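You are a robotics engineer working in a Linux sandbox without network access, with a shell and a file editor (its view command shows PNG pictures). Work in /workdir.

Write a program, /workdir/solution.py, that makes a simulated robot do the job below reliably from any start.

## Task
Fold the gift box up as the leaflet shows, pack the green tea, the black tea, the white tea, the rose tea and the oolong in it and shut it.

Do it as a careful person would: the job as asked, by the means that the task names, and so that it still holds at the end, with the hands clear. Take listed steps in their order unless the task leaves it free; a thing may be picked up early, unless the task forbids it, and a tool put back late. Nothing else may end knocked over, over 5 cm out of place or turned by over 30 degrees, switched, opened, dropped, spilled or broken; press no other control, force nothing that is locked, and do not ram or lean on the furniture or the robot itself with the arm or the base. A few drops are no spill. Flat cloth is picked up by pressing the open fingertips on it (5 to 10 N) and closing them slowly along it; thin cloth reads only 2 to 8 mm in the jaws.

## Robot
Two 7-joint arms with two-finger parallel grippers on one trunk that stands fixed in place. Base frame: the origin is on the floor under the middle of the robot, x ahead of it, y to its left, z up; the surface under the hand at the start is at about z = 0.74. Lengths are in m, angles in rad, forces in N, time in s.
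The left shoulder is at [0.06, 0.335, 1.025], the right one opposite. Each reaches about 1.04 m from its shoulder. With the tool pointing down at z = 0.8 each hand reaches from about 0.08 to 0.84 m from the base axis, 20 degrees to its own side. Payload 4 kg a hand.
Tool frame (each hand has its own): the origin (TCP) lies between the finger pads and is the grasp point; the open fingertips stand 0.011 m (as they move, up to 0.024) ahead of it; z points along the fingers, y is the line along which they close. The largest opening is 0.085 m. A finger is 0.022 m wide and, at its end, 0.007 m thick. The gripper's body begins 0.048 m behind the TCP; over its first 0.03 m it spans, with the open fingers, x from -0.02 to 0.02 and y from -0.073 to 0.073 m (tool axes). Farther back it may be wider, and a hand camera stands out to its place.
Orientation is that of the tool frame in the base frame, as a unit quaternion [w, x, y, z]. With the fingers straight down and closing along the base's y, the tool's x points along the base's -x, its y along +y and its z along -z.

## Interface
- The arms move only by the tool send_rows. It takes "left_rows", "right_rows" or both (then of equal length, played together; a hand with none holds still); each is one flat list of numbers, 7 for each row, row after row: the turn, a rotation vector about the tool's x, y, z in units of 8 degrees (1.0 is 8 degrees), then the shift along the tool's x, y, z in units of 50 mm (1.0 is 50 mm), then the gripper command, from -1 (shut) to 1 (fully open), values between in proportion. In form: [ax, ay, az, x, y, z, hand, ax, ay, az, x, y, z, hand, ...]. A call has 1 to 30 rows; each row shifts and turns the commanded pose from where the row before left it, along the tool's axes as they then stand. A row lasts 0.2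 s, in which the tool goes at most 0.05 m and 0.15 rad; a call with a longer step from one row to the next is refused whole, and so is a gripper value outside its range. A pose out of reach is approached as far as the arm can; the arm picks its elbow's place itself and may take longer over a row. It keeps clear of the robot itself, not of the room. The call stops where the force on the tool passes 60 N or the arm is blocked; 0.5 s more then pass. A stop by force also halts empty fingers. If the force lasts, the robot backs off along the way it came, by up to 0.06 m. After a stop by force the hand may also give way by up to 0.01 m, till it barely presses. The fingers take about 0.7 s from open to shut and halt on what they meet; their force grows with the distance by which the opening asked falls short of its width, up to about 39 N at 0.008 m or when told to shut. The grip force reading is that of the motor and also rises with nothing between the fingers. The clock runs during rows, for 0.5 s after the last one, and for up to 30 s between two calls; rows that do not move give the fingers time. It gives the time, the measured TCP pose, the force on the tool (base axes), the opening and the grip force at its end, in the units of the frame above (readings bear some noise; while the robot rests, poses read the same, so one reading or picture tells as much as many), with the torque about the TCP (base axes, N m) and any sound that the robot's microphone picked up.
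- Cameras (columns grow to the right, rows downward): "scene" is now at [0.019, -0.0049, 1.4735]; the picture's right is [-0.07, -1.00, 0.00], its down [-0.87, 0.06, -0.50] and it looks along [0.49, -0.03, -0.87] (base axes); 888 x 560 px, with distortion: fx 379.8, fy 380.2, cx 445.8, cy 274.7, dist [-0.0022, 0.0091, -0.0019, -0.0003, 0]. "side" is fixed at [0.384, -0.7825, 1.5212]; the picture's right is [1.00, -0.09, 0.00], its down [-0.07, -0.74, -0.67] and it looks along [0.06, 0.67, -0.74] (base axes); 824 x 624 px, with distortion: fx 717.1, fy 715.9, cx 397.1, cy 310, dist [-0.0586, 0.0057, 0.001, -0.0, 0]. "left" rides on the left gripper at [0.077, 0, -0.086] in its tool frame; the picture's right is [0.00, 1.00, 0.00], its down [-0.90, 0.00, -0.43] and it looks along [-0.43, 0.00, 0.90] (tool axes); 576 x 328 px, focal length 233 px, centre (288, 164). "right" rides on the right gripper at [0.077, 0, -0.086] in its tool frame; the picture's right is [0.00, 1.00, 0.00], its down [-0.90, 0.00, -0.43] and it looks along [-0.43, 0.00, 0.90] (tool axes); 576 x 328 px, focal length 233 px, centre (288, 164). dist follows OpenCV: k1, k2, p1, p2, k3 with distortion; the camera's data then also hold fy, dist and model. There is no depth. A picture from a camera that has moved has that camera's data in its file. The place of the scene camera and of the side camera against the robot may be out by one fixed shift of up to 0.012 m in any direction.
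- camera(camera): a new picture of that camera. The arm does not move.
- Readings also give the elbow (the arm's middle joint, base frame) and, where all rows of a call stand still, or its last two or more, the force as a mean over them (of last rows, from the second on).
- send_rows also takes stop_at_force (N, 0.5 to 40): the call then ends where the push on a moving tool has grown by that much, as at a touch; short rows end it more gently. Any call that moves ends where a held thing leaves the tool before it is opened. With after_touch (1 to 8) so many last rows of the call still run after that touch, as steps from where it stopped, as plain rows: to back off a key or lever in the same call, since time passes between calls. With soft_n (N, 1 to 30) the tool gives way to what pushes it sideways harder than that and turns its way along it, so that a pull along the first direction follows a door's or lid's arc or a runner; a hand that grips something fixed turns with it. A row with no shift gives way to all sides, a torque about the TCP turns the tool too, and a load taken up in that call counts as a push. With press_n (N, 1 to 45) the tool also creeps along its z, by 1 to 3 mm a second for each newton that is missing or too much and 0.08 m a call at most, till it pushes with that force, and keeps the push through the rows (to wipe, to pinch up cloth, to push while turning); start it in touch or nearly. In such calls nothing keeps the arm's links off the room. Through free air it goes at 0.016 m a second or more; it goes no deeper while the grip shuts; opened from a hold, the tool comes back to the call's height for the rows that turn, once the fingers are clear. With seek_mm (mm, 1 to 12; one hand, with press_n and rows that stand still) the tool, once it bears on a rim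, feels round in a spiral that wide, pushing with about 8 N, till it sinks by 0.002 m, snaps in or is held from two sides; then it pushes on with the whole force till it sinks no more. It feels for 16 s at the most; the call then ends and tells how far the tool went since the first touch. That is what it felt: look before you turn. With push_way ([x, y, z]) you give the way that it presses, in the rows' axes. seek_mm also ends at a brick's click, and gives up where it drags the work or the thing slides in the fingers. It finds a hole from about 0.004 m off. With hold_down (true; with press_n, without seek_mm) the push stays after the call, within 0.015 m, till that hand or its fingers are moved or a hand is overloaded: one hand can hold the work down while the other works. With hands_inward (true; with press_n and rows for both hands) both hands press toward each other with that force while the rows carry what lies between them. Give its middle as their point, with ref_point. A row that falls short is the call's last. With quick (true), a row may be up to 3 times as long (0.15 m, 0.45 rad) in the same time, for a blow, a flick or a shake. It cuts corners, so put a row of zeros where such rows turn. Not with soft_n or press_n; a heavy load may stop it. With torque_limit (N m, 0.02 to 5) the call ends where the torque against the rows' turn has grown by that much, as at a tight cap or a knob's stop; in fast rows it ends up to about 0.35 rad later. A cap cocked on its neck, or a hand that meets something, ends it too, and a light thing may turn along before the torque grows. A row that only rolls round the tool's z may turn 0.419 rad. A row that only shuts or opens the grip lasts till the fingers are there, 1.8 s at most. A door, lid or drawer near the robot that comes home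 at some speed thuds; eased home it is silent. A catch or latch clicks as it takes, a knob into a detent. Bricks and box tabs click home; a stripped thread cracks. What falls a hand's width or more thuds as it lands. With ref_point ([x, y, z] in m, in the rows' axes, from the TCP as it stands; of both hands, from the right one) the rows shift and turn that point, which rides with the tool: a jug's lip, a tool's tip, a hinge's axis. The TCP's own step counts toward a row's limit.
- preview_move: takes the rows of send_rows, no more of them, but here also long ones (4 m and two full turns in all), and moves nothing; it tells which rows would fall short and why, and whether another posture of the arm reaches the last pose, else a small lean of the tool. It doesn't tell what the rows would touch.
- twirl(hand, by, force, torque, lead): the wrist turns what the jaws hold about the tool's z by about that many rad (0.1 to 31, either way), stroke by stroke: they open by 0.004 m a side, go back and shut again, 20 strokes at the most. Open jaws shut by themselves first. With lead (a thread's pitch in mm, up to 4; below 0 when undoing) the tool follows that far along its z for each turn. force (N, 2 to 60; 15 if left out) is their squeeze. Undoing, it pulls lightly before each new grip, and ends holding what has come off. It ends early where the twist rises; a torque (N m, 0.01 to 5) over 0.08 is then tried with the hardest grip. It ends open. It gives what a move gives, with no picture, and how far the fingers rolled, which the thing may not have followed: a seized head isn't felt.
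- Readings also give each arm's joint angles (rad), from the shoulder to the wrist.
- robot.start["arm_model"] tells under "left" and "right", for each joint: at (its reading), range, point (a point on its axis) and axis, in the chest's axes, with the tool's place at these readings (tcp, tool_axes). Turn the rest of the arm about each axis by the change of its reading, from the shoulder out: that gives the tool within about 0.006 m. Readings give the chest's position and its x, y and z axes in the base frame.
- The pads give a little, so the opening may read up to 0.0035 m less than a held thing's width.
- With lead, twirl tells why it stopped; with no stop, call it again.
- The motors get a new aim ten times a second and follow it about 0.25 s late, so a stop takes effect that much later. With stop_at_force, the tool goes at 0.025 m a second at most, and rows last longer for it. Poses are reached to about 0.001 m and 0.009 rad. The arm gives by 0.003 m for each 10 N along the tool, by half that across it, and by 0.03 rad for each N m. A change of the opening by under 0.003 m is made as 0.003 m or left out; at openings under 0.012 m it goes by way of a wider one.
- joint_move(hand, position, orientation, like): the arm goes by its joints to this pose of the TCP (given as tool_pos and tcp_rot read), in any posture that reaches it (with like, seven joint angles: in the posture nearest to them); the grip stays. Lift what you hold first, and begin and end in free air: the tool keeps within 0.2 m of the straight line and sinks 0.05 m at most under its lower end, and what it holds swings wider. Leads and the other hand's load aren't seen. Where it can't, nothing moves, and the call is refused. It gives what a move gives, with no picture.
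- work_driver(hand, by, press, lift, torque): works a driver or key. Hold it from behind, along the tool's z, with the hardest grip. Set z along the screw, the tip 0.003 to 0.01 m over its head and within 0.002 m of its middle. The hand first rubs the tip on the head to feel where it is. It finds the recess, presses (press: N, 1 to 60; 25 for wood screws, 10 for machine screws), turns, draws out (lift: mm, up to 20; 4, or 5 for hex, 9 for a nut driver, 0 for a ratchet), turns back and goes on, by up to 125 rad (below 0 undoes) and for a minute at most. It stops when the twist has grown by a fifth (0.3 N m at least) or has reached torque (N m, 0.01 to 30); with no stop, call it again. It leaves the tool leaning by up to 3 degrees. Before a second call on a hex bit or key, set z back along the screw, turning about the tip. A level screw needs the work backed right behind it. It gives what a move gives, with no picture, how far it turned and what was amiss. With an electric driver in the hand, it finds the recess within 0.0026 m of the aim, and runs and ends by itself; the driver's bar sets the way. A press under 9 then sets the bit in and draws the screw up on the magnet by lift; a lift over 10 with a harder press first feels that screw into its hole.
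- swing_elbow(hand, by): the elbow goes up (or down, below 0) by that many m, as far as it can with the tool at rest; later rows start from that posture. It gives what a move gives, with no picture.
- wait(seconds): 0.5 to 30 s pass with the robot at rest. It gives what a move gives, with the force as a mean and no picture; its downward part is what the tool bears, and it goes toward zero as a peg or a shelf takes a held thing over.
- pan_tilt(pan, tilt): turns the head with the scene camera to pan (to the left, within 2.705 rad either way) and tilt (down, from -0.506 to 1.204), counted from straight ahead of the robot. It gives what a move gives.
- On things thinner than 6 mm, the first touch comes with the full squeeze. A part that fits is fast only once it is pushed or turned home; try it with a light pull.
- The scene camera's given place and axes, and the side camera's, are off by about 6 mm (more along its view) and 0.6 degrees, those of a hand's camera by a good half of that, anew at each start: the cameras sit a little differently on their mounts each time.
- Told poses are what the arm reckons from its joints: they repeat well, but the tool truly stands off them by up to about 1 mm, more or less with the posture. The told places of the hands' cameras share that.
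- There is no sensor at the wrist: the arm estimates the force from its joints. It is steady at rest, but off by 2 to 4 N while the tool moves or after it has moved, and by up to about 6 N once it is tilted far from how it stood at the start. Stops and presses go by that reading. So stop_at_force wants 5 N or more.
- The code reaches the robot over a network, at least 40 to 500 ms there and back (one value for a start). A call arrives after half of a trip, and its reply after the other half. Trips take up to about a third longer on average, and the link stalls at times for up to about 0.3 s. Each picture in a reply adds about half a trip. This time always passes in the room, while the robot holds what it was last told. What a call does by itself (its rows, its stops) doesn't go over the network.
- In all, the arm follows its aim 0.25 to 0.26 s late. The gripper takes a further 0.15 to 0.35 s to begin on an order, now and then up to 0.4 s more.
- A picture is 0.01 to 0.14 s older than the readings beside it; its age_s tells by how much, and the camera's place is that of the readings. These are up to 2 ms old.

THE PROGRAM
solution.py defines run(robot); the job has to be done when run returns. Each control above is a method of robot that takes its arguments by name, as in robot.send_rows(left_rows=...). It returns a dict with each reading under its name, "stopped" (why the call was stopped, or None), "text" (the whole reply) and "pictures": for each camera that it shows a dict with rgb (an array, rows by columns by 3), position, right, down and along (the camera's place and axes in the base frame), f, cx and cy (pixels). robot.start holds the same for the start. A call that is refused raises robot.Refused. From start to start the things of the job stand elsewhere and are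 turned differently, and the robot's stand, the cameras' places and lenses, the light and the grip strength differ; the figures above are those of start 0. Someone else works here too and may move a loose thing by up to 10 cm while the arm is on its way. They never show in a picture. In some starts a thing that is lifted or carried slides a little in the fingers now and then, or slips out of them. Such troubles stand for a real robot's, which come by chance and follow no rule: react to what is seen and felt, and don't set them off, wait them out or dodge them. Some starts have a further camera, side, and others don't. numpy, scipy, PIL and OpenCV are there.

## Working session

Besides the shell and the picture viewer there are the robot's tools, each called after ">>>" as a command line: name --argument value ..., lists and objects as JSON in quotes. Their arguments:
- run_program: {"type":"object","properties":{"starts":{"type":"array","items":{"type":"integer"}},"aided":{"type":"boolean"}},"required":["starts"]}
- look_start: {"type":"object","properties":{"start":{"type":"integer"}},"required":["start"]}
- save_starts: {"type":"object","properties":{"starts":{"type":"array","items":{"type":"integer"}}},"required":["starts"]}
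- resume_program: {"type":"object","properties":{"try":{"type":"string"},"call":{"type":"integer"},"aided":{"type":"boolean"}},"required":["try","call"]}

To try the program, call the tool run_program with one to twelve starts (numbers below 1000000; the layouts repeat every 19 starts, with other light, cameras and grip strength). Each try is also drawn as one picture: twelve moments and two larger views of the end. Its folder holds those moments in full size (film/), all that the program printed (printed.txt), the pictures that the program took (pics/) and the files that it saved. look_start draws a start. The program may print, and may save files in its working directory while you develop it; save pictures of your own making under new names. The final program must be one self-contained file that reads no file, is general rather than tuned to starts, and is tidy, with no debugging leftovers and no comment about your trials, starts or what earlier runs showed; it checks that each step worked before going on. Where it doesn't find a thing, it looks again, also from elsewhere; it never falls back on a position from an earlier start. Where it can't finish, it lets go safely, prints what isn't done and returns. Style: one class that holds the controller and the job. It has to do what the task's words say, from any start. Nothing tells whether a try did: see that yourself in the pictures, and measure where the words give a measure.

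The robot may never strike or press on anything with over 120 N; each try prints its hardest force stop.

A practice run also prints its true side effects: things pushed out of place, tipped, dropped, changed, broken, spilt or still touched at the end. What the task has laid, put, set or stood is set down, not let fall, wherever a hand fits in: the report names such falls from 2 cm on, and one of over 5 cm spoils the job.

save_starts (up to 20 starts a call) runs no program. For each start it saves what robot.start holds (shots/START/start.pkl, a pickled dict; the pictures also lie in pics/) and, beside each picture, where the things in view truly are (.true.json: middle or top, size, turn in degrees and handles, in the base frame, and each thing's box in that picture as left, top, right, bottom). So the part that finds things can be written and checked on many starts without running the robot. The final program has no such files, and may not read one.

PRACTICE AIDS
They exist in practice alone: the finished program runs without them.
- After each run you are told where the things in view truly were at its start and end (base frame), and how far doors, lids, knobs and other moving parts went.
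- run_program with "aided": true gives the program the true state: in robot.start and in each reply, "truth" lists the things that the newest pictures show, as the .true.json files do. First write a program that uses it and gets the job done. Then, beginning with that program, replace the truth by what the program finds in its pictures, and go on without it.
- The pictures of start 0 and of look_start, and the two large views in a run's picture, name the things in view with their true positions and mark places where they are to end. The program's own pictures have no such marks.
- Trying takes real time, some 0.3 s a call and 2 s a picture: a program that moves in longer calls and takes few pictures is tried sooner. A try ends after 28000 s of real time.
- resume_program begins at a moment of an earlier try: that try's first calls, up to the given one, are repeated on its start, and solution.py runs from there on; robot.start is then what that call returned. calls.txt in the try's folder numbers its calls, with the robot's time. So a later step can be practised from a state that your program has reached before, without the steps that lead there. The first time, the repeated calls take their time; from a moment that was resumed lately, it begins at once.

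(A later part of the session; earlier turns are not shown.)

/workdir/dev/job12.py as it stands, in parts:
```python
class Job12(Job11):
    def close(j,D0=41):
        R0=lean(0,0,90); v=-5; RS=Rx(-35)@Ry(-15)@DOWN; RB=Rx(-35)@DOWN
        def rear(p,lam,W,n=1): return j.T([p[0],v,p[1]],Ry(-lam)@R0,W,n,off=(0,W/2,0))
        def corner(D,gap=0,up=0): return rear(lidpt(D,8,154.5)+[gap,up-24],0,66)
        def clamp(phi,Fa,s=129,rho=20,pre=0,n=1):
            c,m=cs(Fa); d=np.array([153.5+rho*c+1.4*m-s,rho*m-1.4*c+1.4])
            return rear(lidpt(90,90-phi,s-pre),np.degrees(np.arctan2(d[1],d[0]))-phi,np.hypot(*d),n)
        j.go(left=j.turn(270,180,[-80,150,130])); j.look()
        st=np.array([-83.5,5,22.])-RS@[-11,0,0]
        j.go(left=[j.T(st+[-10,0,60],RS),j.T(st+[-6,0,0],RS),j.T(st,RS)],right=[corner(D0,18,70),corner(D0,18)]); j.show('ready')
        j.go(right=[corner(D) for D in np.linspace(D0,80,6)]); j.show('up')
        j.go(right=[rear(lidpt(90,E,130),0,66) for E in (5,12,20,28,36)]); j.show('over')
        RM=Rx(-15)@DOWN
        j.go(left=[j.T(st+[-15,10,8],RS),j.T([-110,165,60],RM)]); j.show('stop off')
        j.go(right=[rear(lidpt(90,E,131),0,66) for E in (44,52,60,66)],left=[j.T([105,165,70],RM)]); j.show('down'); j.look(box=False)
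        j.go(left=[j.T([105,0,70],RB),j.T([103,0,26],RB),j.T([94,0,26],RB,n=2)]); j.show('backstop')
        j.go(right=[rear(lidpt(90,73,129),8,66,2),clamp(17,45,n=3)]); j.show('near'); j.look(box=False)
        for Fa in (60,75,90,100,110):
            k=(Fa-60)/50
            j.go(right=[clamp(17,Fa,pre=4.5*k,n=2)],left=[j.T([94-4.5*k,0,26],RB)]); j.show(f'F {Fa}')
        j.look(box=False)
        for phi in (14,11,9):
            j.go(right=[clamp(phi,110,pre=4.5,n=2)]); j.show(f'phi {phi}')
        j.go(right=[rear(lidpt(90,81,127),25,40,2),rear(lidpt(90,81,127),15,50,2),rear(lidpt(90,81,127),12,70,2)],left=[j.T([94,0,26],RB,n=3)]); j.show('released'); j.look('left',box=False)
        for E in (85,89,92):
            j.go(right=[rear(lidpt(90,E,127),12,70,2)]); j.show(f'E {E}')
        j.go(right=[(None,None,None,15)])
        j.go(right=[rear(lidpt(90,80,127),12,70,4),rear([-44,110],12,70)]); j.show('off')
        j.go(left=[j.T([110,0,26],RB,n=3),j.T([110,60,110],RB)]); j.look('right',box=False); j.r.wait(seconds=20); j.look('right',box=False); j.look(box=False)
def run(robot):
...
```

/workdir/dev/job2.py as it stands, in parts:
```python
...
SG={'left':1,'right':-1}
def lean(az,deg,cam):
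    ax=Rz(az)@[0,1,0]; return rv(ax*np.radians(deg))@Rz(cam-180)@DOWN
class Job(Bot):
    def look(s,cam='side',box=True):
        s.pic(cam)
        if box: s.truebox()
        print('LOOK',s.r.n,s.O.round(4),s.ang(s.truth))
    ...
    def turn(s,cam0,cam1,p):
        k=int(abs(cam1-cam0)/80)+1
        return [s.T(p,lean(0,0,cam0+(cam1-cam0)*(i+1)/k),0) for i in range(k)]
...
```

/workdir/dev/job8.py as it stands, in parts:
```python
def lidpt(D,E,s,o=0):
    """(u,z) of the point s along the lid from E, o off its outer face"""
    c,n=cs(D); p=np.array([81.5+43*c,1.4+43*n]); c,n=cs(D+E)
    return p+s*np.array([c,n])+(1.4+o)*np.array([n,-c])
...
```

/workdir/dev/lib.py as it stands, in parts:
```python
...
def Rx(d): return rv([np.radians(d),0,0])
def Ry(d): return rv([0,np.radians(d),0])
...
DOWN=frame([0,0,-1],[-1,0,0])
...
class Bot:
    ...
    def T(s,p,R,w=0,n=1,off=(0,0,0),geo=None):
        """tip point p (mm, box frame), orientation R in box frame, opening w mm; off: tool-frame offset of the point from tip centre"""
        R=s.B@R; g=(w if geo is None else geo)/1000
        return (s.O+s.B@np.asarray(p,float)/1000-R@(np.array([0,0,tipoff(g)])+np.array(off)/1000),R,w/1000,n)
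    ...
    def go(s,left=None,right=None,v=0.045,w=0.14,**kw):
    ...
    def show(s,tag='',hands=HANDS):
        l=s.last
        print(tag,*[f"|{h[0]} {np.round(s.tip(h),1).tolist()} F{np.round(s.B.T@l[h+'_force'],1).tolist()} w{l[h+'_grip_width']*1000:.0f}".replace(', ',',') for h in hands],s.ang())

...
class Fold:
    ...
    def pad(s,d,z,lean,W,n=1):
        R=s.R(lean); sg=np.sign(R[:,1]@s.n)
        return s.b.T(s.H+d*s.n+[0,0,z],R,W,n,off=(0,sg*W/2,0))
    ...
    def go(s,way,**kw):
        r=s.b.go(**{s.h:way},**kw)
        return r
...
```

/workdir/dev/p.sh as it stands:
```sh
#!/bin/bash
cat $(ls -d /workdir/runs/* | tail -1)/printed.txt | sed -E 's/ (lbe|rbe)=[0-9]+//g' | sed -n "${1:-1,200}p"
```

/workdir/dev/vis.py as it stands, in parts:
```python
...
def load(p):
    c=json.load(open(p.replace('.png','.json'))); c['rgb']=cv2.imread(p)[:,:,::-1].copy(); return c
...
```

>>> resume_program --try "060_start12" --call 197 --aided true

```text
start 12: the program ran to its end; ended at 395 s after 34 calls; force stops 0; side effects: gb box lid is still touched; picture: runs/062_start12/film.png
truly, at the start (base frame, m): gift box middle [0.471, -0.014, 0.741], turned -84.0 degrees; green tea middle [0.501, 0.21, 0.748], turned 168.0 degrees; gift box inside top [0.473, -0.014, 0.743], turned -84.0 degrees; black tea middle [0.411, 0.303, 0.748], turned -75.0 degrees; white tea middle [0.583, 0.335, 0.748], turned 116.0 degrees; rose tea middle [0.588, -0.208, 0.748], turned -134.0 degrees; oolong middle [0.475, -0.318, 0.748], turned -174.0 degrees; gift box right side middle [0.482, -0.126, 0.741], turned to 0.0 degrees (shut 90.0, open 0.0); gift box right back ear middle [0.584, -0.116, 0.741], turned to 0.0 degrees (shut 90.0, open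 0.0); gift box right front ear middle [0.378, -0.137, 0.741], turned to -0.0 degrees (shut 90.0, open 0.0); gift box back wall middle [0.574, -0.004, 0.741], turned to -0.0 degrees (shut 90.0, open 0.0); gift box right lid wing middle [0.685, -0.097, 0.741], turned to 0.0 degrees (shut 90.0, open 0.0); gift box front wall middle [0.368, -0.024, 0.741], turned to -0.0 degrees (shut 90.0, open 0.0); gift box left side middle [0.46, 0.099, 0.741], turned to 0.0 degrees (shut 90.0, open 0.0); gift box wall top middle [0.344, -0.027, 0.741], turned to -0.0 degrees (shut 90.0, open 0.0); gift box lid middle [0.671, 0.006, 0.741], turned to 0.0 degrees (shut 90.0, open 0.0)
truly, at the end (base frame, m): gift box middle [0.399, -0.038, 0.741], turned -89.0 degrees; green tea middle [0.501, 0.21, 0.748], turned 168.0 degrees; black tea middle [0.411, 0.303, 0.748], turned -75.0 degrees; white tea middle [0.583, 0.335, 0.748], turned 116.0 degrees; rose tea middle [0.588, -0.208, 0.748], turned -134.0 degrees; oolong middle [0.475, -0.318, 0.748], turned -174.0 degrees; gift box lid flap middle [0.341, -0.039, 0.873], turned to -6.1 degrees (shut 90.0, open 0.0); gift box wall top middle [0.32, -0.039, 0.785], turned to 87.7 degrees (shut 90.0, open 0.0); gift box lid middle [0.42, -0.038, 0.823], turned to 66.8 degrees (shut 90.0, open 0.0); gift box inner wall middle [0.324, -0.039, 0.764], turned to 91.4 degrees (shut 90.0, open 0.0); gift box front wall middle [0.317, -0.039, 0.763], turned to 89.3 degrees (shut 90.0, open 0.0); gift box left back ear middle [0.477, 0.03, 0.763], turned to 89.0 degrees (shut 90.0, open 0.0); gift box right lid wing middle [0.41, -0.126, 0.811], turned to 87.2 degrees (shut 90.0, open 0.0); gift box left lid wing middle [0.408, 0.05, 0.811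], turned to 87.6 degrees (shut 90.0, open 0.0); gift box back wall middle [0.483, -0.037, 0.763], turned to 82.5 degrees (shut 90.0, open 0.0); gift box right side middle [0.4, -0.13, 0.763], turned to 89.7 degrees (shut 90.0, open 0.0)
truly, parts that move: gift box right side turns from 90 (shut) to 0 (open) degrees: 0 at the start, 0 to 89.7 on the way, 89.7 at the end; gift box right back ear turns from 90 (shut) to 0 (open) degrees: 0 at the start, 0 to 91.9 on the way, 89 at the end; gift box right front ear turns from 90 (shut) to 0 (open) degrees: -0 at the start, -0 to 89.5 on the way, 89.5 at the end; gift box back wall turns from 90 (shut) to 0 (open) degrees: -0 at the start, -0 to 88.2 on the way, 82.5 at the end; gift box right lid wing turns from 90 (shut) to 0 (open) degrees: 0 at the start, 0 to 88.7 on the way, 87.2 at the end; gift box front wall turns from 90 (shut) to 0 (open) degrees: -0 at the start, -0 to 89.3 on the way, 89.3 at the end; gift box left side turns from 90 (shut) to 0 (open) degrees: 0 at the start, 0 to 89.1 on the way, 89.1 at the end; gift box wall top turns from 90 (shut) to 0 (open) degrees: -0 at the start, -0 to 87.7 on the way, 87.7 at the end
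=81 wt=88 lbe=89 iw=91 rlw=89 fw=89 rbe=89
F 90 |l [90.4,-1.5,27.1] F[0.9,-1.0,1.3] w0 |r [-53.5,-4.1,91.0] F[0.5,-1.5,18.4] w61 box[-44,1,7]-90 lf=69 l=65 D=77 bw=81 wt=88 lbe=89 iw=91 rlw=89 fw=89 rbe=89
F 100 |l [89.3,-1.4,26.1] F[1.0,-1.3,1.6] w0 |r [-50.3,-3.8,90.3] F[1.8,-0.6,19.7] w57 box[-44,1,7]-90 lf=75 l=65 D=77 bw=82 wt=88 lbe=89 iw=91 rlw=89 fw=89 rbe=89
F 110 |l [88.6,-1.5,27.0] F[1.2,-1.2,1.7] w0 |r [-46.9,-3.6,89.9] F[0.6,-1.0,19.9] w53 box[-43,1,7]-90 lf=82 l=65 D=77 bw=82 wt=88 lbe=89 iw=91 rlw=89 fw=89 rbe=89
LOOK 18 [ 0.42  -0.038  0.74 ] box[-43,1,7]-90 lf=82 l=65 D=77 bw=82 wt=88 lbe=89 iw=91 rlw=89 fw=89 rbe=89
phi 14 |l [88.5,-1.6,26.9] F[1.1,-1.3,1.6] w0 |r [-50.8,-3.4,84.9] F[-3.2,-2.1,23.9] w53 box[-43,2,4]-90 lf=82 l=66 D=80 bw=82 wt=88 lbe=89 iw=91 rlw=89 fw=89 rbe=89
phi 11 |l [88.4,-1.5,27.1] F[1.2,-1.2,1.5] w0 |r [-54.4,-3.3,79.6] F[-7.3,-1.5,30.3] w53 box[-43,2,1]-90 lf=82 l=67 D=82 bw=82 wt=88 lbe=89 iw=91 fw=89 rlw=89 rbe=89
phi 9 |l [88.5,-1.5,27.0] F[1.1,-1.5,1.4] w0 |r [-53.7,-3.2,72.4] F[-4.0,0.1,22.9] w55 box[-41,2,8]-90 lf=79 l=74 D=79 bw=84 wt=88 iw=91 fw=89 lbe=89 rfe=90 rlw=87
released |l [93.5,-1.7,26.9] F[0.4,-1.5,1.6] w0 |r [-78.2,-5.3,58.7] F[1.4,0.8,2.9] w71 box[-21,0,1]-89 lf=-10 wt=88 bw=88 iw=91 fw=89 lbe=90 l=82 D=88 rfe=90 rbe=90
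LOOK 23 [ 0.42  -0.038  0.74 ] box[-21,0,1]-89 lf=-10 wt=88 bw=88 iw=91 fw=89 lbe=90 l=82 D=88 rfe=90 rbe=90
E 85 |l [93.5,-1.7,26.9] F[0.6,-1.4,1.5] w0 |r [-79.1,-5.0,50.4] F[1.9,-0.7,2.7] w71 box[-20,0,1]-89 lf=-17 wt=88 bw=88 iw=91 fw=89 lbe=90 l=86 D=88 rfe=90 rbe=90
E 89 |l [93.4,-1.7,26.9] F[0.6,-1.6,1.6] w0 |r [-79.9,-5.5,41.0] F[1.8,-1.1,3.7] w71 box[-20,0,1]-89 wt=88 lf=-24 iw=91 fw=89 bw=88 lbe=90 rfe=90 l=90 D=88 rbe=90
E 92 |l [93.4,-1.7,27.0] F[0.4,-1.4,1.7] w0 |r [-78.8,-4.9,37.7] F[0.7,-1.5,10.6] w71 box[-19,0,1]-89 wt=88 lf=-25 iw=91 fw=89 bw=88 rfe=90 lbe=90 l=92 D=87 rbe=90
  STOP stopped in row 2 (right hand): the held thing left the tool; the commanded pose is now the measured one
off |l [93.3,-0.2,25.3] F[0.5,-1.6,2.2] w0 |r [-78.3,-5.2,103.5] F[1.4,-0.1,0.9] w70 box[-21,0,1]-89 lf=-6 bw=82 lbe=89 wt=88 l=67 D=82 rbe=89 iw=91 fw=89 rfe=90
LOOK 31 [ 0.42  -0.038  0.74 ] box[-21,0,1]-89 lf=-6 wt=88 l=67 D=83 iw=91 fw=89 lbe=89 rlw=87 llw=88 bw=82
LOOK 33 [ 0.42  -0.038  0.74 ] box[-21,0,1]-89 lf=-6 wt=88 l=67 D=83 iw=91 fw=89 lbe=89 rlw=87 llw=88 bw=82
LOOK 34 [ 0.42  -0.038  0.74 ] box[-21,0,1]-89 lf=-6 wt=88 l=67 D=83 iw=91 fw=89 lbe=89 rlw=87 llw=88 bw=82
```

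```bash
cd /workdir; dev/p.sh 1,14 | cut -c1-200; ls runs/062_start12/pics
```

```text
LOOK 1 [ 0.42  -0.038  0.74 ] box[0,0,1]-90 ls=89 wt=88 iw=91 fw=89 rlw=86 lf=59 rfe=90 llw=88
LOOK 3 [ 0.42  -0.038  0.74 ] box[0,0,1]-90 ls=89 rlw=86 wt=88 iw=91 fw=89 lf=59 l=6 D=41 llw=88
ready |l [-95.8,2.5,21.3] F[1.1,-2.8,1.4] w0 |r [201.7,-5.5,120.9] F[-0.5,-0.1,0.9] w66 box[0,0,1]-90 lf=59 wt=88 fw=89 iw=91 l=6 D=41 rfe=90 rlw=86 llw=88 ls=89
up |l [-95.7,2.5,21.2] F[0.6,-2.9,1.1] w0 |r [63.3,-5.9,174.1] F[0.3,-0.4,0.9] w66 box[-2,0,2]-90 lf=59 wt=88 fw=89 iw=91 l=11 D=76 rfe=90 rlw=86 llw=88 ls=89
over |l [-95.9,2.5,21.3] F[0.3,-3.1,1.4] w0 |r [-26.3,-5.4,150.9] F[2.6,-0.9,1.2] w66 box[-2,0,2]-90 lf=59 wt=88 fw=89 iw=91 rfe=90 l=34 D=91 rlw=86 llw=88 ls=89
stop off |l [-110.8,164.6,61.6] F[2.7,-0.6,0.1] w0 |r [-26.2,-5.0,150.8] F[2.5,-1.1,0.9] w66 box[-18,0,1]-90 lf=59 l=27 D=91 rlw=86 llw=88 ls=89 wt=88 iw=91 fw=89 rs=89
down |l [104.5,163.3,70.3] F[0.4,-1.0,0.5] w0 |r [-68.0,-4.8,108.5] F[1.5,-2.1,15.4] w74 box[-48,0,1]-90 lf=40 l=51 D=85 wt=88 rlw=86 llw=88 iw=91 fw=89 rfe=90 rs=89
LOOK 9 [ 0.42  -0.038  0.74 ] box[-48,0,1]-90 lf=40 l=51 D=85 wt=88 rlw=86 llw=88 iw=91 fw=89 rfe=90 rs=89
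backstop |l [93.1,-1.6,26.8] F[0.7,-1.6,1.6] w0 |r [-66.7,-4.1,110.1] F[0.5,-3.0,17.4] w73 box[-48,1,1]-90 lf=43 l=48 D=87 bw=88 rlw=86 wt=88 llw=88 iw=91
near |l [92.8,-1.7,26.9] F[0.7,-1.4,1.5] w0 |r [-61.6,-3.9,102.2] F[-5.7,-4.9,27.9] w73 box[-47,1,9]-90 lf=40 l=65 D=75 bw=80 wt=88 iw=91 rlw=89 fw=89
LOOK 12 [ 0.42  -0.038  0.74 ] box[-47,1,9]-90 lf=40 l=65 D=75 bw=80 wt=88 iw=91 rlw=89 fw=89
F 60 |l [92.9,-1.6,26.7] F[0.4,-1.5,1.4] w0 |r [-60.8,-4.0,97.3] F[-1.1,-1.6,21.3] w70 box[-46,1,8]-90 lf=48 l=65 D=76 bw=81 wt=88 iw=91 rlw=89 fw=89
F 75 |l [91.7,-1.5,26.9] F[0.4,-1.2,1.5] w0 |r [-56.0,-3.8,94.2] F[0.3,-2.6,20.6] w65 box[-45,1,8]-90 lf=60 l=65 D=76 bw=81 wt=88 iw=91 rlw=89 fw=89
F 90 |l [90.4,-1.5,27.1] F[0.9,-1.0,1.3] w0 |r [-53.5,-4.1,91.0] F[0.5,-1.5,18.4] w61 box[-44,1,7]-90 lf=69 l=65 D=77 bw=81 wt=88 iw=91 rlw=89 fw=89
244_side.json
244_side.png
246_side.json
246_side.png
253_side.json
253_side.png
256_side.json
256_side.png
262_side.json
262_side.png
267_left.json
267_left.png
276_right.json
276_right.png
279_right.json
279_right.png
280_side.json
280_side.png
```

```bash
cd /workdir/dev
python3 - <<'EOF'
import json
print(json.dumps([t for t in (lambda d: d['things'] if isinstance(d,dict) else d)(json.load(open('/workdir/shots/12/pics/000_scene.true.json'))) if 'tea' in t['name']][:1]))
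s=open('job12.py').read()
s=s.replace("RS=Rx(-35)@Ry(-15)@DOWN","RS=Rx(-25)@Ry(-26)@DOWN").replace("v=-5;","v=-15;")
s=s.replace("st=np.array([-83.5,5,22.])","st=np.array([-83.5,10,22.])").replace("j.go(left=j.turn(270,180,[-80,150,130])); j.look()","j.go(left=j.turn(270,180,[-60,130,130])); j.look()")
a=s.index("        RM=Rx"); b=s.index("        j.go(left=[j.T([105,0,70]")
s=s[:a]+"""        RM=Rx(-10)@DOWN
        j.go(right=[rear(lidpt(90,E,131),0,58) for E in (44,52,60)]); j.show('down')
        j.go(left=[j.T(st+[-15,10,4],RS),j.T([-125,60,30],Rx(-15)@Ry(-12)@DOWN),j.T([-110,140,50],RM)]); j.show('stop off')
        j.go(right=[rear(lidpt(90,68,131),0,58,3)],left=[j.T([105,150,70],RM)]); j.show('down'); j.look(box=False)
"""+s[b:]
s=s.replace("[105,0,70]","[105,-10,70]").replace("[103,0,26]","[103,-10,26]").replace("[94,0,26]","[94,-10,26]").replace("4.5*k,0,26","4.5*k,-10,26").replace("[110,0,26]","[110,-10,26]")
s=s.replace("rear(lidpt(90,73,129),8,66,2)","rear(lidpt(90,73,129),8,58,2)")
s=s[:s.index('def run')]+'''    def pack(j):
        slots={'left':[(35,53),(-29,53),(3,0)],'right':[(35,-53),(-29,-53)]}
        j.look(); teas=[t for t in j.truth if 'tea' in t['name'] or t['name']=='oolong']
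        for t in teas:
            c=j.B.T@(np.array(t['centre'])-j.O)*1000; h='left' if c[1]>0 else 'right'; cam=270 if h=='left' else 90
            a=(t['yaw']+45)%90-45; R=lean(0,0,cam+a); R1=lean(0,0,cam); u,v=slots[h].pop(0); G=0 if t['name']=='oolong' else 41
            j.go(**{h:[j.T([*c[:2],75],R,62),j.T([*c[:2],6],R,62,geo=44),j.T([*c[:2],6],R,G,4,geo=44)]}); j.show('grip %s %.0f'%(t['name'],j.last[h+'_grip_force']),(h,))
            j.carry=1
            j.go(**{h:[j.T([*c[:2],62],R,G,geo=44),j.T([u,v,62],R1,G,geo=44),j.T([u,v,14],R1,G,geo=44),j.T([u,v,8.5],R1,G,2,geo=44)]}); j.show('down',(h,)); j.carry=0
            j.go(**{h:[j.T([u,v,8.5],R1,50,3,geo=44),j.T([u,v,75],R1,50),j.T([u,SG[h]*170,90],R1,50)]})
        j.look(); print([(t['name'],(j.B.T@(np.array(t['centre'])-j.O)*1000).round(),t['yaw']) for t in j.truth if 'tea' in t['name'] or t['name']=='oolong'])
def run(robot):
    j=Job12(robot); j.look(); j.pack(); j.close()
'''
open('job12.py','w').write(s)
EOF
./mk.sh job2.py job3.py job5.py job6.py job8.py job11.py job12.py
```

```text
[{"name": "green tea", "centre": [0.501, 0.21, 0.748], "size": [0.044, 0.044, 0.017], "yaw": 168.0, "tilt": 0, "foot_top_z": [0.74, 0.757], "box": [318, 261, 345, 283]}]
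```

>>> resume_program --try "060_start12" --call 197 --aided true

```text
start 12: the program ran to its end; ended at 443 s after 52 calls; force stops 0; side effects: gb box lid is still touched; picture: runs/063_start12/film.png
truly, at the start (base frame, m): gift box middle [0.471, -0.014, 0.741], turned -84.0 degrees; green tea middle [0.501, 0.21, 0.748], turned 168.0 degrees; gift box inside top [0.473, -0.014, 0.743], turned -84.0 degrees; black tea middle [0.411, 0.303, 0.748], turned -75.0 degrees; white tea middle [0.583, 0.335, 0.748], turned 116.0 degrees; rose tea middle [0.588, -0.208, 0.748], turned -134.0 degrees; oolong middle [0.475, -0.318, 0.748], turned -174.0 degrees; gift box right side middle [0.482, -0.126, 0.741], turned to 0.0 degrees (shut 90.0, open 0.0); gift box right back ear middle [0.584, -0.116, 0.741], turned to 0.0 degrees (shut 90.0, open 0.0); gift box right front ear middle [0.378, -0.137, 0.741], turned to -0.0 degrees (shut 90.0, open 0.0); gift box back wall middle [0.574, -0.004, 0.741], turned to -0.0 degrees (shut 90.0, open 0.0); gift box right lid wing middle [0.685, -0.097, 0.741], turned to 0.0 degrees (shut 90.0, open 0.0); gift box front wall middle [0.368, -0.024, 0.741], turned to -0.0 degrees (shut 90.0, open 0.0); gift box left side middle [0.46, 0.099, 0.741], turned to 0.0 degrees (shut 90.0, open 0.0); gift box wall top middle [0.344, -0.027, 0.741], turned to -0.0 degrees (shut 90.0, open 0.0); gift box lid middle [0.671, 0.006, 0.741], turned to 0.0 degrees (shut 90.0, open 0.0)
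truly, at the end (base frame, m): gift box middle [0.395, -0.037, 0.741], turned -88.0 degrees; black tea middle [0.363, 0.015, 0.751], turned -88.0 degrees; oolong middle [0.366, -0.092, 0.751], turned -179.0 degrees; gift box lid flap middle [0.338, -0.039, 0.854], turned to 67.3 degrees (shut 90.0, open 0.0); gift box wall top middle [0.317, -0.04, 0.784], turned to 93.4 degrees (shut 90.0, open 0.0); gift box lid middle [0.417, -0.036, 0.824], turned to 66.1 degrees (shut 90.0, open 0.0); gift box inner wall middle [0.321, -0.04, 0.763], turned to 85.6 degrees (shut 90.0, open 0.0); gift box front wall middle [0.314, -0.04, 0.763], turned to 89.3 degrees (shut 90.0, open 0.0); gift box right lid wing middle [0.41, -0.124, 0.812], turned to 87.1 degrees (shut 90.0, open 0.0); gift box left back ear middle [0.471, 0.034, 0.763], turned to 89.0 degrees (shut 90.0, open 0.0); gift box left lid wing middle [0.402, 0.051, 0.812], turned to 88.1 degrees (shut 90.0, open 0.0); gift box right side middle [0.399, -0.128, 0.763], turned to 89.6 degrees (shut 90.0, open 0.0); gift box back wall middle [0.48, -0.033, 0.763], turned to 82.3 degrees (shut 90.0, open 0.0); gift box left side middle [0.391, 0.055, 0.763], turned to 89.6 degrees (shut 90.0, open 0.0); leaflet middle [0.95, -0.068, 0.873], turned -94.0 degrees
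truly, parts that move: gift box right side turns from 90 (shut) to 0 (open) degrees: 0 at the start, 0 to 89.6 on the way, 89.6 at the end; gift box right back ear turns from 90 (shut) to 0 (open) degrees: 0 at the start, 0 to 108.5 on the way, 89 at the end; gift box right front ear turns from 90 (shut) to 0 (open) degrees: -0 at the start, -0 to 90.2 on the way, 89.5 at the end; gift box back wall turns from 90 (shut) to 0 (open) degrees: -0 at the start, -0 to 91.4 on the way, 82.3 at the end; gift box right lid wing turns from 90 (shut) to 0 (open) degrees: 0 at the start, 0 to 87.3 on the way, 87.1 at the end; gift box front wall turns from 90 (shut) to 0 (open) degrees: -0 at the start, -0 to 90 on the way, 89.3 at the end; gift box left side turns from 90 (shut) to 0 (open) degrees: 0 at the start, 0 to 89.6 on the way, 89.6 at the end; gift box wall top turns from 90 (shut) to 0 (open) degrees: -0 at the start, -0 to 93.4 on the way, 93.4 at the end
 box[-3,0,1]-88 bw=90 lf=94 wt=88 lbe=92 iw=91 rbe=92 l=74 D=89 fw=89 rfe=90 rlw=87
F 100 |l [91.9,-10.7,27.4] F[6.0,-1.1,1.6] w0 |r [-53.9,-16.2,75.8] F[-3.5,-0.9,2.7] w31 box[-3,0,1]-88 bw=90 lf=105 wt=88 lbe=92 iw=91 rbe=92 fw=89 l=74 D=89 rfe=90 rlw=87
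F 110 |l [91.9,-10.5,27.4] F[7.1,-1.1,1.5] w0 |r [-51.2,-16.0,76.2] F[-3.6,-0.6,3.2] w29 box[-3,0,1]-88 bw=90 lf=118 wt=88 lbe=92 iw=91 l=74 D=89 rbe=92 fw=89 rfe=90 rlw=87
LOOK 36 [ 0.421 -0.036  0.74 ] box[-3,0,1]-88 bw=90 lf=118 wt=88 lbe=92 iw=91 l=74 D=89 rbe=92 fw=89 rfe=90 rlw=87
phi 14 |l [90.9,-10.2,27.2] F[5.6,-0.8,1.7] w0 |r [-51.9,-15.7,69.5] F[-2.1,0.6,4.2] w29 box[-4,0,1]-88 lf=119 bw=90 wt=88 iw=91 lbe=92 fw=89 l=75 D=90 rbe=92 rfe=90 rlw=87
phi 11 |l [90.5,-10.3,27.2] F[5.2,-0.8,1.8] w0 |r [-53.3,-15.7,62.7] F[-2.1,0.5,4.4] w29 box[-4,0,1]-88 lf=120 bw=90 wt=88 iw=91 fw=89 lbe=92 l=78 D=90 rbe=92 rfe=90 rlw=87
phi 9 |l [90.4,-10.4,27.2] F[5.1,-0.7,1.9] w0 |r [-53.6,-15.4,57.5] F[-3.1,-1.5,3.8] w29 box[-4,0,1]-88 lf=120 bw=90 wt=88 iw=91 fw=89 lbe=92 rfe=90 l=80 D=90 rbe=92 rlw=87
released |l [92.2,-11.6,27.1] F[-0.2,-1.5,1.6] w0 |r [-74.9,-15.9,64.7] F[6.7,-1.2,10.6] w72 box[-6,-1,1]-88 lf=86 bw=88 wt=88 iw=91 fw=89 lbe=89 rfe=90 rbe=89 l=79 D=88 rlw=87
LOOK 41 [ 0.421 -0.036  0.74 ] box[-6,-1,1]-88 lf=86 bw=88 wt=88 iw=91 fw=89 lbe=89 rfe=90 rbe=89 l=79 D=88 rlw=87
E 85 |l [92.2,-11.6,27.2] F[-0.1,-1.3,1.7] w0 |r [-73.7,-15.6,62.7] F[7.1,-5.1,22.8] w73 box[-6,-1,1]-88 lf=82 bw=86 wt=88 iw=91 fw=89 lbe=89 rfe=90 rbe=89 l=81 D=85 rlw=87
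E 89 |l [92.0,-11.6,27.3] F[-0.0,-1.3,1.6] w0 |r [-71.4,-15.7,61.2] F[6.8,-6.7,35.4] w75 box[-6,-1,1]-88 lf=82 bw=86 wt=92 iw=87 fw=89 lbe=89 rfe=90 rbe=89 l=81 D=85 rlw=87
E 92 |l [92.2,-11.5,27.3] F[0.5,-0.8,1.7] w0 |r [-79.5,-13.9,41.2] F[3.1,-0.7,14.0] w76 box[-28,1,1]-88 lf=90 wt=93 iw=86 fw=90 bw=91 l=75 D=91 rfe=90 lbe=108 rbe=108 rlw=87
  STOP stopped in row 5 (right hand): the held thing left the tool; the commanded pose is now the measured one
off |l [93.6,-10.2,25.5] F[0.1,-2.1,1.7] w0 |r [-77.8,-14.8,102.5] F[2.1,-1.2,1.3] w70 box[-26,0,1]-87 lf=67 bw=82 wt=93 lbe=89 rbe=89 l=66 D=82 iw=86 fw=89 rfe=90 rlw=87
LOOK 49 [ 0.421 -0.036  0.74 ] box[-26,0,1]-87 lf=67 wt=93 l=66 D=82 iw=86 fw=89 rlw=87 lbe=89 llw=88 rs=90 bw=82
LOOK 51 [ 0.421 -0.036  0.74 ] box[-26,0,1]-88 lf=67 wt=93 l=66 D=82 iw=86 fw=89 rlw=87 lbe=89 llw=88 rs=90 bw=82
LOOK 52 [ 0.421 -0.036  0.74 ] box[-26,0,1]-88 lf=67 wt=93 l=66 D=82 iw=86 fw=89 rlw=87 lbe=89 llw=88 rs=90 bw=82
```

```bash
cd /workdir; dev/p.sh 1,26 | cut -c1-190; ls runs/063_start12/pics; tail -53 runs/063_start12/calls.txt | head -24 | tail -8
```

```text
LOOK 1 [ 0.42  -0.038  0.74 ] box[0,0,1]-90 ls=89 wt=88 iw=91 fw=89 rlw=86 lf=59 rfe=90 llw=88
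LOOK 2 [ 0.42  -0.038  0.74 ] box[0,0,1]-90 ls=89 wt=88 iw=91 fw=89 rlw=86 lf=59 rfe=90 llw=88
grip green tea 19 |l [80.3,246.1,5.1] F[0.9,0.9,1.1] w44 box[0,0,1]-90 ls=89 rlw=86 llw=88 lf=59 bw=41 l=6 D=41 rs=89
down |l [34.0,51.4,8.4] F[1.3,0.3,1.6] w44 box[0,0,1]-90 ls=89 bw=41 iw=91 wt=88 fw=89 llw=88 rs=89
grip black tea 18 |l [-8.9,340.2,5.5] F[0.8,0.2,1.6] w44 box[0,0,1]-90 rlw=86 lf=59 l=6 D=41 ls=89 rs=89 bw=41 llw=88
down |l [-29.6,52.0,9.2] F[1.3,-0.3,0.7] w44 box[0,0,1]-90 ls=89 iw=91 wt=88 fw=89 rfe=90 bw=41 rs=89
grip white tea 19 |l [163.1,371.1,4.5] F[0.9,-0.4,0.3] w44 box[0,0,1]-90 rlw=86 lf=59 l=6 D=41 rs=89 llw=88 bw=41 ls=89
down |l [1.4,-0.8,9.1] F[-0.7,0.4,0.4] w44 box[0,0,1]-90 iw=91 wt=88 fw=89 ls=89 rs=89 bw=41 rfe=90
grip rose tea 19 |r [167.4,-170.6,6.2] F[1.9,-1.3,0.7] w44 box[0,0,1]-90 rlw=86 ls=89 llw=88 l=6 D=41 bw=41 rs=89 wt=88
down |r [34.5,-53.7,9.2] F[0.8,0.6,1.9] w44 box[1,2,1]-88 rs=89 bw=41 rfe=90 ls=89 iw=91 wt=88 fw=89
grip oolong 41 |r [54.4,-280.5,6.8] F[0.3,-1.7,1.4] w44 box[1,2,1]-88 ls=89 llw=88 rs=89 wt=88 iw=91 fw=89 bw=41
down |r [-29.0,-53.4,9.7] F[0.0,0.0,4.9] w44 box[1,2,1]-88 rfe=90 rs=89 iw=91 wt=88 fw=89 ls=89 bw=41
LOOK 18 [ 0.421 -0.036  0.74 ] box[0,0,1]-88 ls=89 rs=89 rfe=90 llw=88 wt=88 iw=91 fw=89
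[('green tea', array([34., 53., 11.]), -179.0), ('black tea', array([-30.,  53.,  11.]), -89.0), ('white tea', array([ 1.,  1., 11.]), 91.0), ('rose tea', array([ 32., -56.,  11.]), -90.0), 
LOOK 20 [ 0.421 -0.036  0.74 ] box[0,0,1]-88 rs=89 rfe=90 ls=89 wt=88 iw=91 fw=89 rlw=86
ready |l [-94.5,8.0,19.3] F[0.1,-0.7,1.8] w0 |r [201.3,-15.6,121.4] F[1.7,-0.9,1.4] w66 box[0,0,1]-88 lf=59 wt=88 fw=89 iw=91 l=6 D=41 rfe=90 rlw=86 llw=88 ls=89
up |l [-94.4,8.1,19.2] F[0.4,-0.9,2.0] w0 |r [62.6,-16.3,175.4] F[2.1,-1.0,1.1] w66 box[-1,0,1]-88 lf=59 wt=88 fw=89 iw=91 l=11 D=77 rfe=90 rlw=86 llw=88 ls=89
over |l [-94.7,8.1,19.2] F[-0.4,-0.9,2.0] w0 |r [-26.8,-15.8,151.9] F[2.5,-1.8,-0.4] w66 box[-1,0,2]-89 lf=59 wt=88 fw=89 iw=91 rfe=90 l=34 D=91 rlw=86 ls=89 llw=88
down |l [-94.5,8.0,19.3] F[-0.0,-0.8,2.1] w0 |r [-60.4,-15.8,112.6] F[2.7,-0.5,1.7] w58 box[-1,0,1]-89 lf=59 wt=88 fw=89 iw=91 rfe=90 l=58 D=91 rlw=87 ls=89 llw=88
stop off |l [-110.7,139.8,52.0] F[0.5,-0.7,0.0] w0 |r [-60.1,-16.0,113.1] F[2.4,-1.1,1.5] w58 box[-1,0,1]-89 lf=59 l=58 D=91 wt=88 iw=91 fw=89 rlw=87 rfe=90 llw=88 ls=89
down |l [104.7,149.6,70.4] F[1.1,-0.7,1.8] w0 |r [-68.7,-16.3,97.1] F[1.2,-0.2,1.7] w58 box[-1,0,1]-89 lf=59 wt=88 l=66 D=91 iw=91 fw=89 rfe=90 rlw=87 llw=88
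LOOK 27 [ 0.421 -0.036  0.74 ] box[-1,0,1]-89 lf=59 wt=88 l=66 D=91 iw=91 fw=89 rfe=90 rlw=87 llw=88 rs=89
backstop |l [92.9,-11.4,26.7] F[0.6,-2.3,1.1] w0 |r [-68.6,-16.3,97.0] F[1.6,-0.3,1.6] w58 box[-1,0,1]-89 lf=59 bw=91 wt=88 l=66 D=91 iw=91 fw=89 rfe=90 rlw=87
near |l [93.0,-11.4,26.3] F[0.7,-1.8,1.0] w0 |r [-62.7,-15.7,83.2] F[1.5,-0.9,0.1] w42 box[-3,-1,1]-89 bw=91 lf=59 wt=88 l=71 D=91 iw=91 fw=89 rfe=90 rlw=87
LOOK 30 [ 0.421 -0.036  0.74 ] box[-3,-1,1]-89 bw=91 lf=59 wt=88 l=71 D=91 iw=91 fw=89 rfe=90 rlw=87
F 60 |l [92.9,-11.4,26.3] F[0.6,-1.9,1.1] w0 |r [-61.5,-15.9,81.3] F[1.4,-0.3,1.0] w39 box[-3,-1,1]-89 bw=90 lf=61 wt=88 l=73 D=90 iw=91 fw=89 rfe=90 rlw=87
244_side.json
244_side.png
245_side.json
245_side.png
263_side.json
263_side.png
265_side.json
265_side.png
273_side.json
273_side.png
276_side.json
276_side.png
282_side.json
282_side.png
288_left.json
288_left.png
296_right.json
296_right.png
299_right.json
299_right.png
300_side.json
300_side.png
213 375.5 s send_rows
214 378.1 s send_rows
215 378.1 s camera
216 381.1 s send_rows
217 381.2 s camera
218 386.2 s send_rows
219 387.9 s send_rows
220 389.5 s send_rows
```

```bash
cd /workdir/dev
python3 - <<'EOF'
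s=open('job12.py').read()
a=s.index("        for Fa in (60,75"); b=s.index("        j.go(left=[j.T([110,-10,26]")
s=s[:a]+"""        j.go(right=[clamp(17,Fa,pre=4.5*(Fa-60)/43,n=2) for Fa in (60,75,90,103)],left=[j.T([89.5,-10,26],RB,n=8)]); j.show('folded')
        j.go(right=[clamp(phi,103,pre=4.5,n=2) for phi in (14,11,9)]); j.show('in')
        W=31
        for phi in (7,5,3,1,-1):
            p=lidpt(90,90-phi,125+(9-phi)*0.2)
            j.go(right=[rear(p,np.degrees(np.arcsin((p[1]-48.5)/W)),W,2)],left=[j.T([94-4.5*max(phi-3,0)/6,-10,26],RB,n=2)]); j.show(f'phi {phi}')
        j.go(right=[(None,None,None,15)])
        j.go(right=[rear([-45,60],0,W,4),rear([-45,110],0,W)]); j.show('off')
"""+s[b:]
s=s.replace("j.pack(); j.close()","j.close()")
open('job12.py','w').write(s)
EOF
./mk.sh job2.py job3.py job5.py job6.py job8.py job11.py job12.py
```

```text
(no output)
```

>>> resume_program --try "063_start12" --call 214 --aided true

```text
start 12: the program ran to its end; ended at 434 s after 27 calls; force stops 0; side effects: none; picture: runs/064_start12/film.png
truly, at the start (base frame, m): gift box middle [0.471, -0.014, 0.741], turned -84.0 degrees; green tea middle [0.501, 0.21, 0.748], turned 168.0 degrees; gift box inside top [0.473, -0.014, 0.743], turned -84.0 degrees; black tea middle [0.411, 0.303, 0.748], turned -75.0 degrees; white tea middle [0.583, 0.335, 0.748], turned 116.0 degrees; rose tea middle [0.588, -0.208, 0.748], turned -134.0 degrees; oolong middle [0.475, -0.318, 0.748], turned -174.0 degrees; gift box right side middle [0.482, -0.126, 0.741], turned to 0.0 degrees (shut 90.0, open 0.0); gift box right back ear middle [0.584, -0.116, 0.741], turned to 0.0 degrees (shut 90.0, open 0.0); gift box right front ear middle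 [0.378, -0.137, 0.741], turned to -0.0 degrees (shut 90.0, open 0.0); gift box back wall middle [0.574, -0.004, 0.741], turned to -0.0 degrees (shut 90.0, open 0.0); gift box right lid wing middle [0.685, -0.097, 0.741], turned to 0.0 degrees (shut 90.0, open 0.0); gift box front wall middle [0.368, -0.024, 0.741], turned to -0.0 degrees (shut 90.0, open 0.0); gift box left side middle [0.46, 0.099, 0.741], turned to 0.0 degrees (shut 90.0, open 0.0); gift box wall top middle [0.344, -0.027, 0.741], turned to -0.0 degrees (shut 90.0, open 0.0); gift box lid middle [0.671, 0.006, 0.741], turned to 0.0 degrees (shut 90.0, open 0.0)
truly, at the end (base frame, m): gift box middle [0.417, -0.037, 0.741], turned -88.0 degrees; gift box inside top [0.419, -0.037, 0.743], turned -88.0 degrees; gift box wall top middle [0.339, -0.04, 0.785], turned to 87.8 degrees (shut 90.0, open 0.0); gift box inner wall middle [0.342, -0.04, 0.764], turned to 91.3 degrees (shut 90.0, open 0.0); gift box lid middle [0.424, -0.037, 0.782], turned to 94.6 degrees (shut 90.0, open 0.0); gift box lid flap middle [0.347, -0.04, 0.763], turned to 85.0 degrees (shut 90.0, open 0.0); gift box front wall middle [0.335, -0.04, 0.763], turned to 89.3 degrees (shut 90.0, open 0.0); gift box left back ear middle [0.493, 0.033, 0.763], turned to 89.5 degrees (shut 90.0, open 0.0); gift box back wall middle [0.5, -0.034, 0.763], turned to 87.2 degrees (shut 90.0, open 0.0); gift box right lid wing middle [0.425, -0.125, 0.766], turned to 87.4 degrees (shut 90.0, open 0.0); gift box right side middle [0.42, -0.129, 0.763], turned to 89.4 degrees (shut 90.0, open 0.0); gift box left lid wing middle [0.419, 0.051, 0.766], turned to 88.1 degrees (shut 90.0, open 0.0); gift box left side middle [0.414, 0.055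, 0.763], turned to 89.4 degrees (shut 90.0, open 0.0); gift box right back ear middle [0.498, -0.101, 0.763], turned to 89.4 degrees (shut 90.0, open 0.0); leaflet middle [0.95, -0.068, 0.873], turned -94.0 degrees
truly, parts that move: gift box right side turns from 90 (shut) to 0 (open) degrees: 0 at the start, 0 to 89.4 on the way, 89.4 at the end; gift box right back ear turns from 90 (shut) to 0 (open) degrees: 0 at the start, 0 to 91.9 on the way, 89.4 at the end; gift box right front ear turns from 90 (shut) to 0 (open) degrees: -0 at the start, -0 to 89.5 on the way, 89.5 at the end; gift box back wall turns from 90 (shut) to 0 (open) degrees: -0 at the start, -0 to 90.6 on the way, 87.2 at the end; gift box right lid wing turns from 90 (shut) to 0 (open) degrees: 0 at the start, 0 to 87.4 on the way, 87.4 at the end; gift box front wall turns from 90 (shut) to 0 (open) degrees: -0 at the start, -0 to 89.3 on the way, 89.3 at the end; gift box left side turns from 90 (shut) to 0 (open) degrees: 0 at the start, 0 to 89.4 on the way, 89.4 at the end; gift box wall top turns from 90 (shut) to 0 (open) degrees: -0 at the start, -0 to 87.8 on the way, 87.8 at the end
 l=59 D=90 iw=91 fw=89 rlw=87 rfe=90 llw=88 ls=89
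down |l [105.3,150.3,69.8] F[1.5,-0.5,-0.5] w0 |r [-68.3,-14.1,94.2] F[1.6,-1.5,1.6] w58 box[0,-1,1]-89 lf=59 wt=88 l=67 D=91 iw=91 fw=89 rfe=90 rlw=87 lbe=92 llw=88
LOOK 10 [ 0.421 -0.036  0.74 ] box[0,-1,1]-89 lf=59 wt=88 l=67 D=91 iw=91 fw=89 rfe=90 rlw=87 lbe=92 llw=88 rs=89
backstop |l [94.4,-9.7,26.7] F[3.1,-2.4,2.0] w0 |r [-68.4,-14.1,94.1] F[1.8,-1.6,1.6] w58 box[0,-1,1]-89 lf=59 bw=91 lbe=92 wt=88 rbe=92 l=67 D=91 iw=91 fw=89 rfe=90 rlw=87
near |l [93.9,-9.3,26.3] F[2.1,-1.6,2.0] w0 |r [-62.6,-14.2,81.4] F[1.5,-1.1,0.9] w42 box[-1,-1,1]-88 bw=91 lf=59 wt=88 lbe=92 rbe=92 l=72 D=90 iw=91 fw=89 rfe=90 rlw=87
LOOK 13 [ 0.421 -0.036  0.74 ] box[-1,-1,1]-88 bw=91 lf=59 wt=88 lbe=92 rbe=92 l=72 D=90 iw=91 fw=89 rfe=90 rlw=87
folded |l [92.9,-7.9,26.2] F[7.8,-1.5,1.9] w0 |r [-53.0,-13.7,75.0] F[-3.1,-1.3,3.0] w31 box[-2,0,1]-88 bw=90 lf=107 wt=88 lbe=92 iw=91 fw=89 l=74 D=90 rbe=92 rfe=90 rlw=87
in |l [92.6,-7.7,26.2] F[7.6,-1.4,2.1] w0 |r [-55.9,-13.7,57.2] F[-3.9,-1.7,6.6] w31 box[-2,0,1]-88 bw=90 lf=109 wt=88 iw=91 fw=89 lbe=92 rfe=90 l=82 D=90 rbe=92 rlw=87
phi 7 |l [92.4,-8.5,26.2] F[4.8,-1.0,1.9] w0 |r [-58.2,-14.6,54.4] F[-2.8,-2.0,3.9] w32 box[-3,-1,1]-88 bw=89 lf=98 wt=88 iw=91 fw=89 lbe=92 rfe=90 l=83 D=89 rbe=92 rlw=87
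phi 5 |l [92.7,-9.4,26.3] F[3.1,-0.5,2.0] w0 |r [-59.2,-14.6,51.8] F[-0.1,-0.4,3.2] w31 box[-3,-1,1]-88 bw=88 wt=88 lf=91 iw=91 fw=89 lbe=92 l=87 D=88 rfe=90 rbe=92 rlw=87
phi 3 |l [93.2,-9.6,26.4] F[1.4,-0.1,1.5] w0 |r [-60.3,-14.2,49.4] F[2.1,-1.2,2.2] w31 box[-4,-1,1]-88 bw=87 wt=88 lf=88 iw=91 fw=89 lbe=90 l=90 D=87 rfe=90 rbe=90 rlw=87
phi 1 |l [93.5,-9.8,26.3] F[1.4,-0.5,1.7] w0 |r [-61.1,-13.9,48.1] F[0.3,-1.7,2.4] w30 box[-4,-1,1]-88 bw=87 wt=88 lf=87 iw=91 fw=89 lbe=89 l=92 D=87 rfe=90 rbe=89 rlw=87
phi -1 |l [93.4,-9.7,26.4] F[0.9,-0.8,2.1] w0 |r [-61.1,-14.1,46.0] F[1.0,-1.2,1.4] w31 box[-4,-1,1]-88 bw=87 wt=88 lf=85 iw=91 fw=89 l=94 D=87 lbe=90 rfe=90 rbe=90 rlw=87
off |l [93.5,-9.8,26.3] F[1.1,-0.9,1.9] w0 |r [-60.3,-14.2,108.8] F[1.0,-0.7,0.4] w31 box[-4,-1,1]-88 bw=87 lbe=90 rbe=89 l=95 D=87 wt=88 iw=91 lf=85 fw=89 rfe=90 llw=88
LOOK 24 [ 0.421 -0.036  0.74 ] box[-4,-1,1]-88 wt=88 iw=91 l=95 D=87 lf=85 fw=89 lbe=90 bw=87 rlw=87 rs=89 llw=88
LOOK 26 [ 0.421 -0.036  0.74 ] box[-4,-1,1]-88 wt=88 iw=91 l=95 D=87 lf=85 fw=89 lbe=90 bw=87 rlw=87 rs=89 llw=88
LOOK 27 [ 0.421 -0.036  0.74 ] box[-4,-1,1]-88 wt=88 iw=91 l=95 D=87 lf=85 fw=89 lbe=90 bw=87 rlw=87 rs=89 llw=88
```

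```bash
cd /workdir; dev/p.sh 9,40 | cut -c1-190; ls runs/064_start12/pics
```

```text
LOOK 10 [ 0.421 -0.036  0.74 ] box[0,-1,1]-89 lf=59 wt=88 l=67 D=91 iw=91 fw=89 rfe=90 rlw=87 llw=88 rs=89
backstop |l [94.4,-9.7,26.7] F[3.1,-2.4,2.0] w0 |r [-68.4,-14.1,94.1] F[1.8,-1.6,1.6] w58 box[0,-1,1]-89 lf=59 bw=91 wt=88 l=67 D=91 iw=91 fw=89 rfe=90 rlw=87
near |l [93.9,-9.3,26.3] F[2.1,-1.6,2.0] w0 |r [-62.6,-14.2,81.4] F[1.5,-1.1,0.9] w42 box[-1,-1,1]-88 bw=91 lf=59 wt=88 l=72 D=90 iw=91 fw=89 rfe=90 rlw=87
LOOK 13 [ 0.421 -0.036  0.74 ] box[-1,-1,1]-88 bw=91 lf=59 wt=88 l=72 D=90 iw=91 fw=89 rfe=90 rlw=87
folded |l [92.9,-7.9,26.2] F[7.8,-1.5,1.9] w0 |r [-53.0,-13.7,75.0] F[-3.1,-1.3,3.0] w31 box[-2,0,1]-88 bw=90 lf=107 wt=88 iw=91 fw=89 l=74 D=90 rfe=90 rlw=87
in |l [92.6,-7.7,26.2] F[7.6,-1.4,2.1] w0 |r [-55.9,-13.7,57.2] F[-3.9,-1.7,6.6] w31 box[-2,0,1]-88 bw=90 lf=109 wt=88 iw=91 fw=89 rfe=90 l=82 D=90 rlw=87
phi 7 |l [92.4,-8.5,26.2] F[4.8,-1.0,1.9] w0 |r [-58.2,-14.6,54.4] F[-2.8,-2.0,3.9] w32 box[-3,-1,1]-88 bw=89 lf=98 wt=88 iw=91 fw=89 rfe=90 l=83 D=89 rlw=87
phi 5 |l [92.7,-9.4,26.3] F[3.1,-0.5,2.0] w0 |r [-59.2,-14.6,51.8] F[-0.1,-0.4,3.2] w31 box[-3,-1,1]-88 bw=88 wt=88 lf=91 iw=91 fw=89 l=87 D=88 rfe=90 rlw=87
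phi 3 |l [93.2,-9.6,26.4] F[1.4,-0.1,1.5] w0 |r [-60.3,-14.2,49.4] F[2.1,-1.2,2.2] w31 box[-4,-1,1]-88 bw=87 wt=88 lf=88 iw=91 fw=89 l=90 D=87 rfe=90 rlw=87
phi 1 |l [93.5,-9.8,26.3] F[1.4,-0.5,1.7] w0 |r [-61.1,-13.9,48.1] F[0.3,-1.7,2.4] w30 box[-4,-1,1]-88 bw=87 wt=88 lf=87 iw=91 fw=89 l=92 D=87 rfe=90 rlw=87
phi -1 |l [93.4,-9.7,26.4] F[0.9,-0.8,2.1] w0 |r [-61.1,-14.1,46.0] F[1.0,-1.2,1.4] w31 box[-4,-1,1]-88 bw=87 wt=88 lf=85 iw=91 fw=89 l=94 D=87 rfe=90 rlw=87
off |l [93.5,-9.8,26.3] F[1.1,-0.9,1.9] w0 |r [-60.3,-14.2,108.8] F[1.0,-0.7,0.4] w31 box[-4,-1,1]-88 bw=87 l=95 D=87 wt=88 iw=91 lf=85 fw=89 rfe=90 llw=88
LOOK 24 [ 0.421 -0.036  0.74 ] box[-4,-1,1]-88 wt=88 iw=91 l=95 D=87 lf=85 fw=89 bw=87 rlw=87 rs=89 llw=88
LOOK 26 [ 0.421 -0.036  0.74 ] box[-4,-1,1]-88 wt=88 iw=91 l=95 D=87 lf=85 fw=89 bw=87 rlw=87 rs=89 llw=88
LOOK 27 [ 0.421 -0.036  0.74 ] box[-4,-1,1]-88 wt=88 iw=91 l=95 D=87 lf=85 fw=89 bw=87 rlw=87 rs=89 llw=88
264_side.json
264_side.png
266_side.json
266_side.png
274_side.json
274_side.png
277_side.json
277_side.png
289_right.json
289_right.png
292_right.json
292_right.png
293_side.json
293_side.png
```

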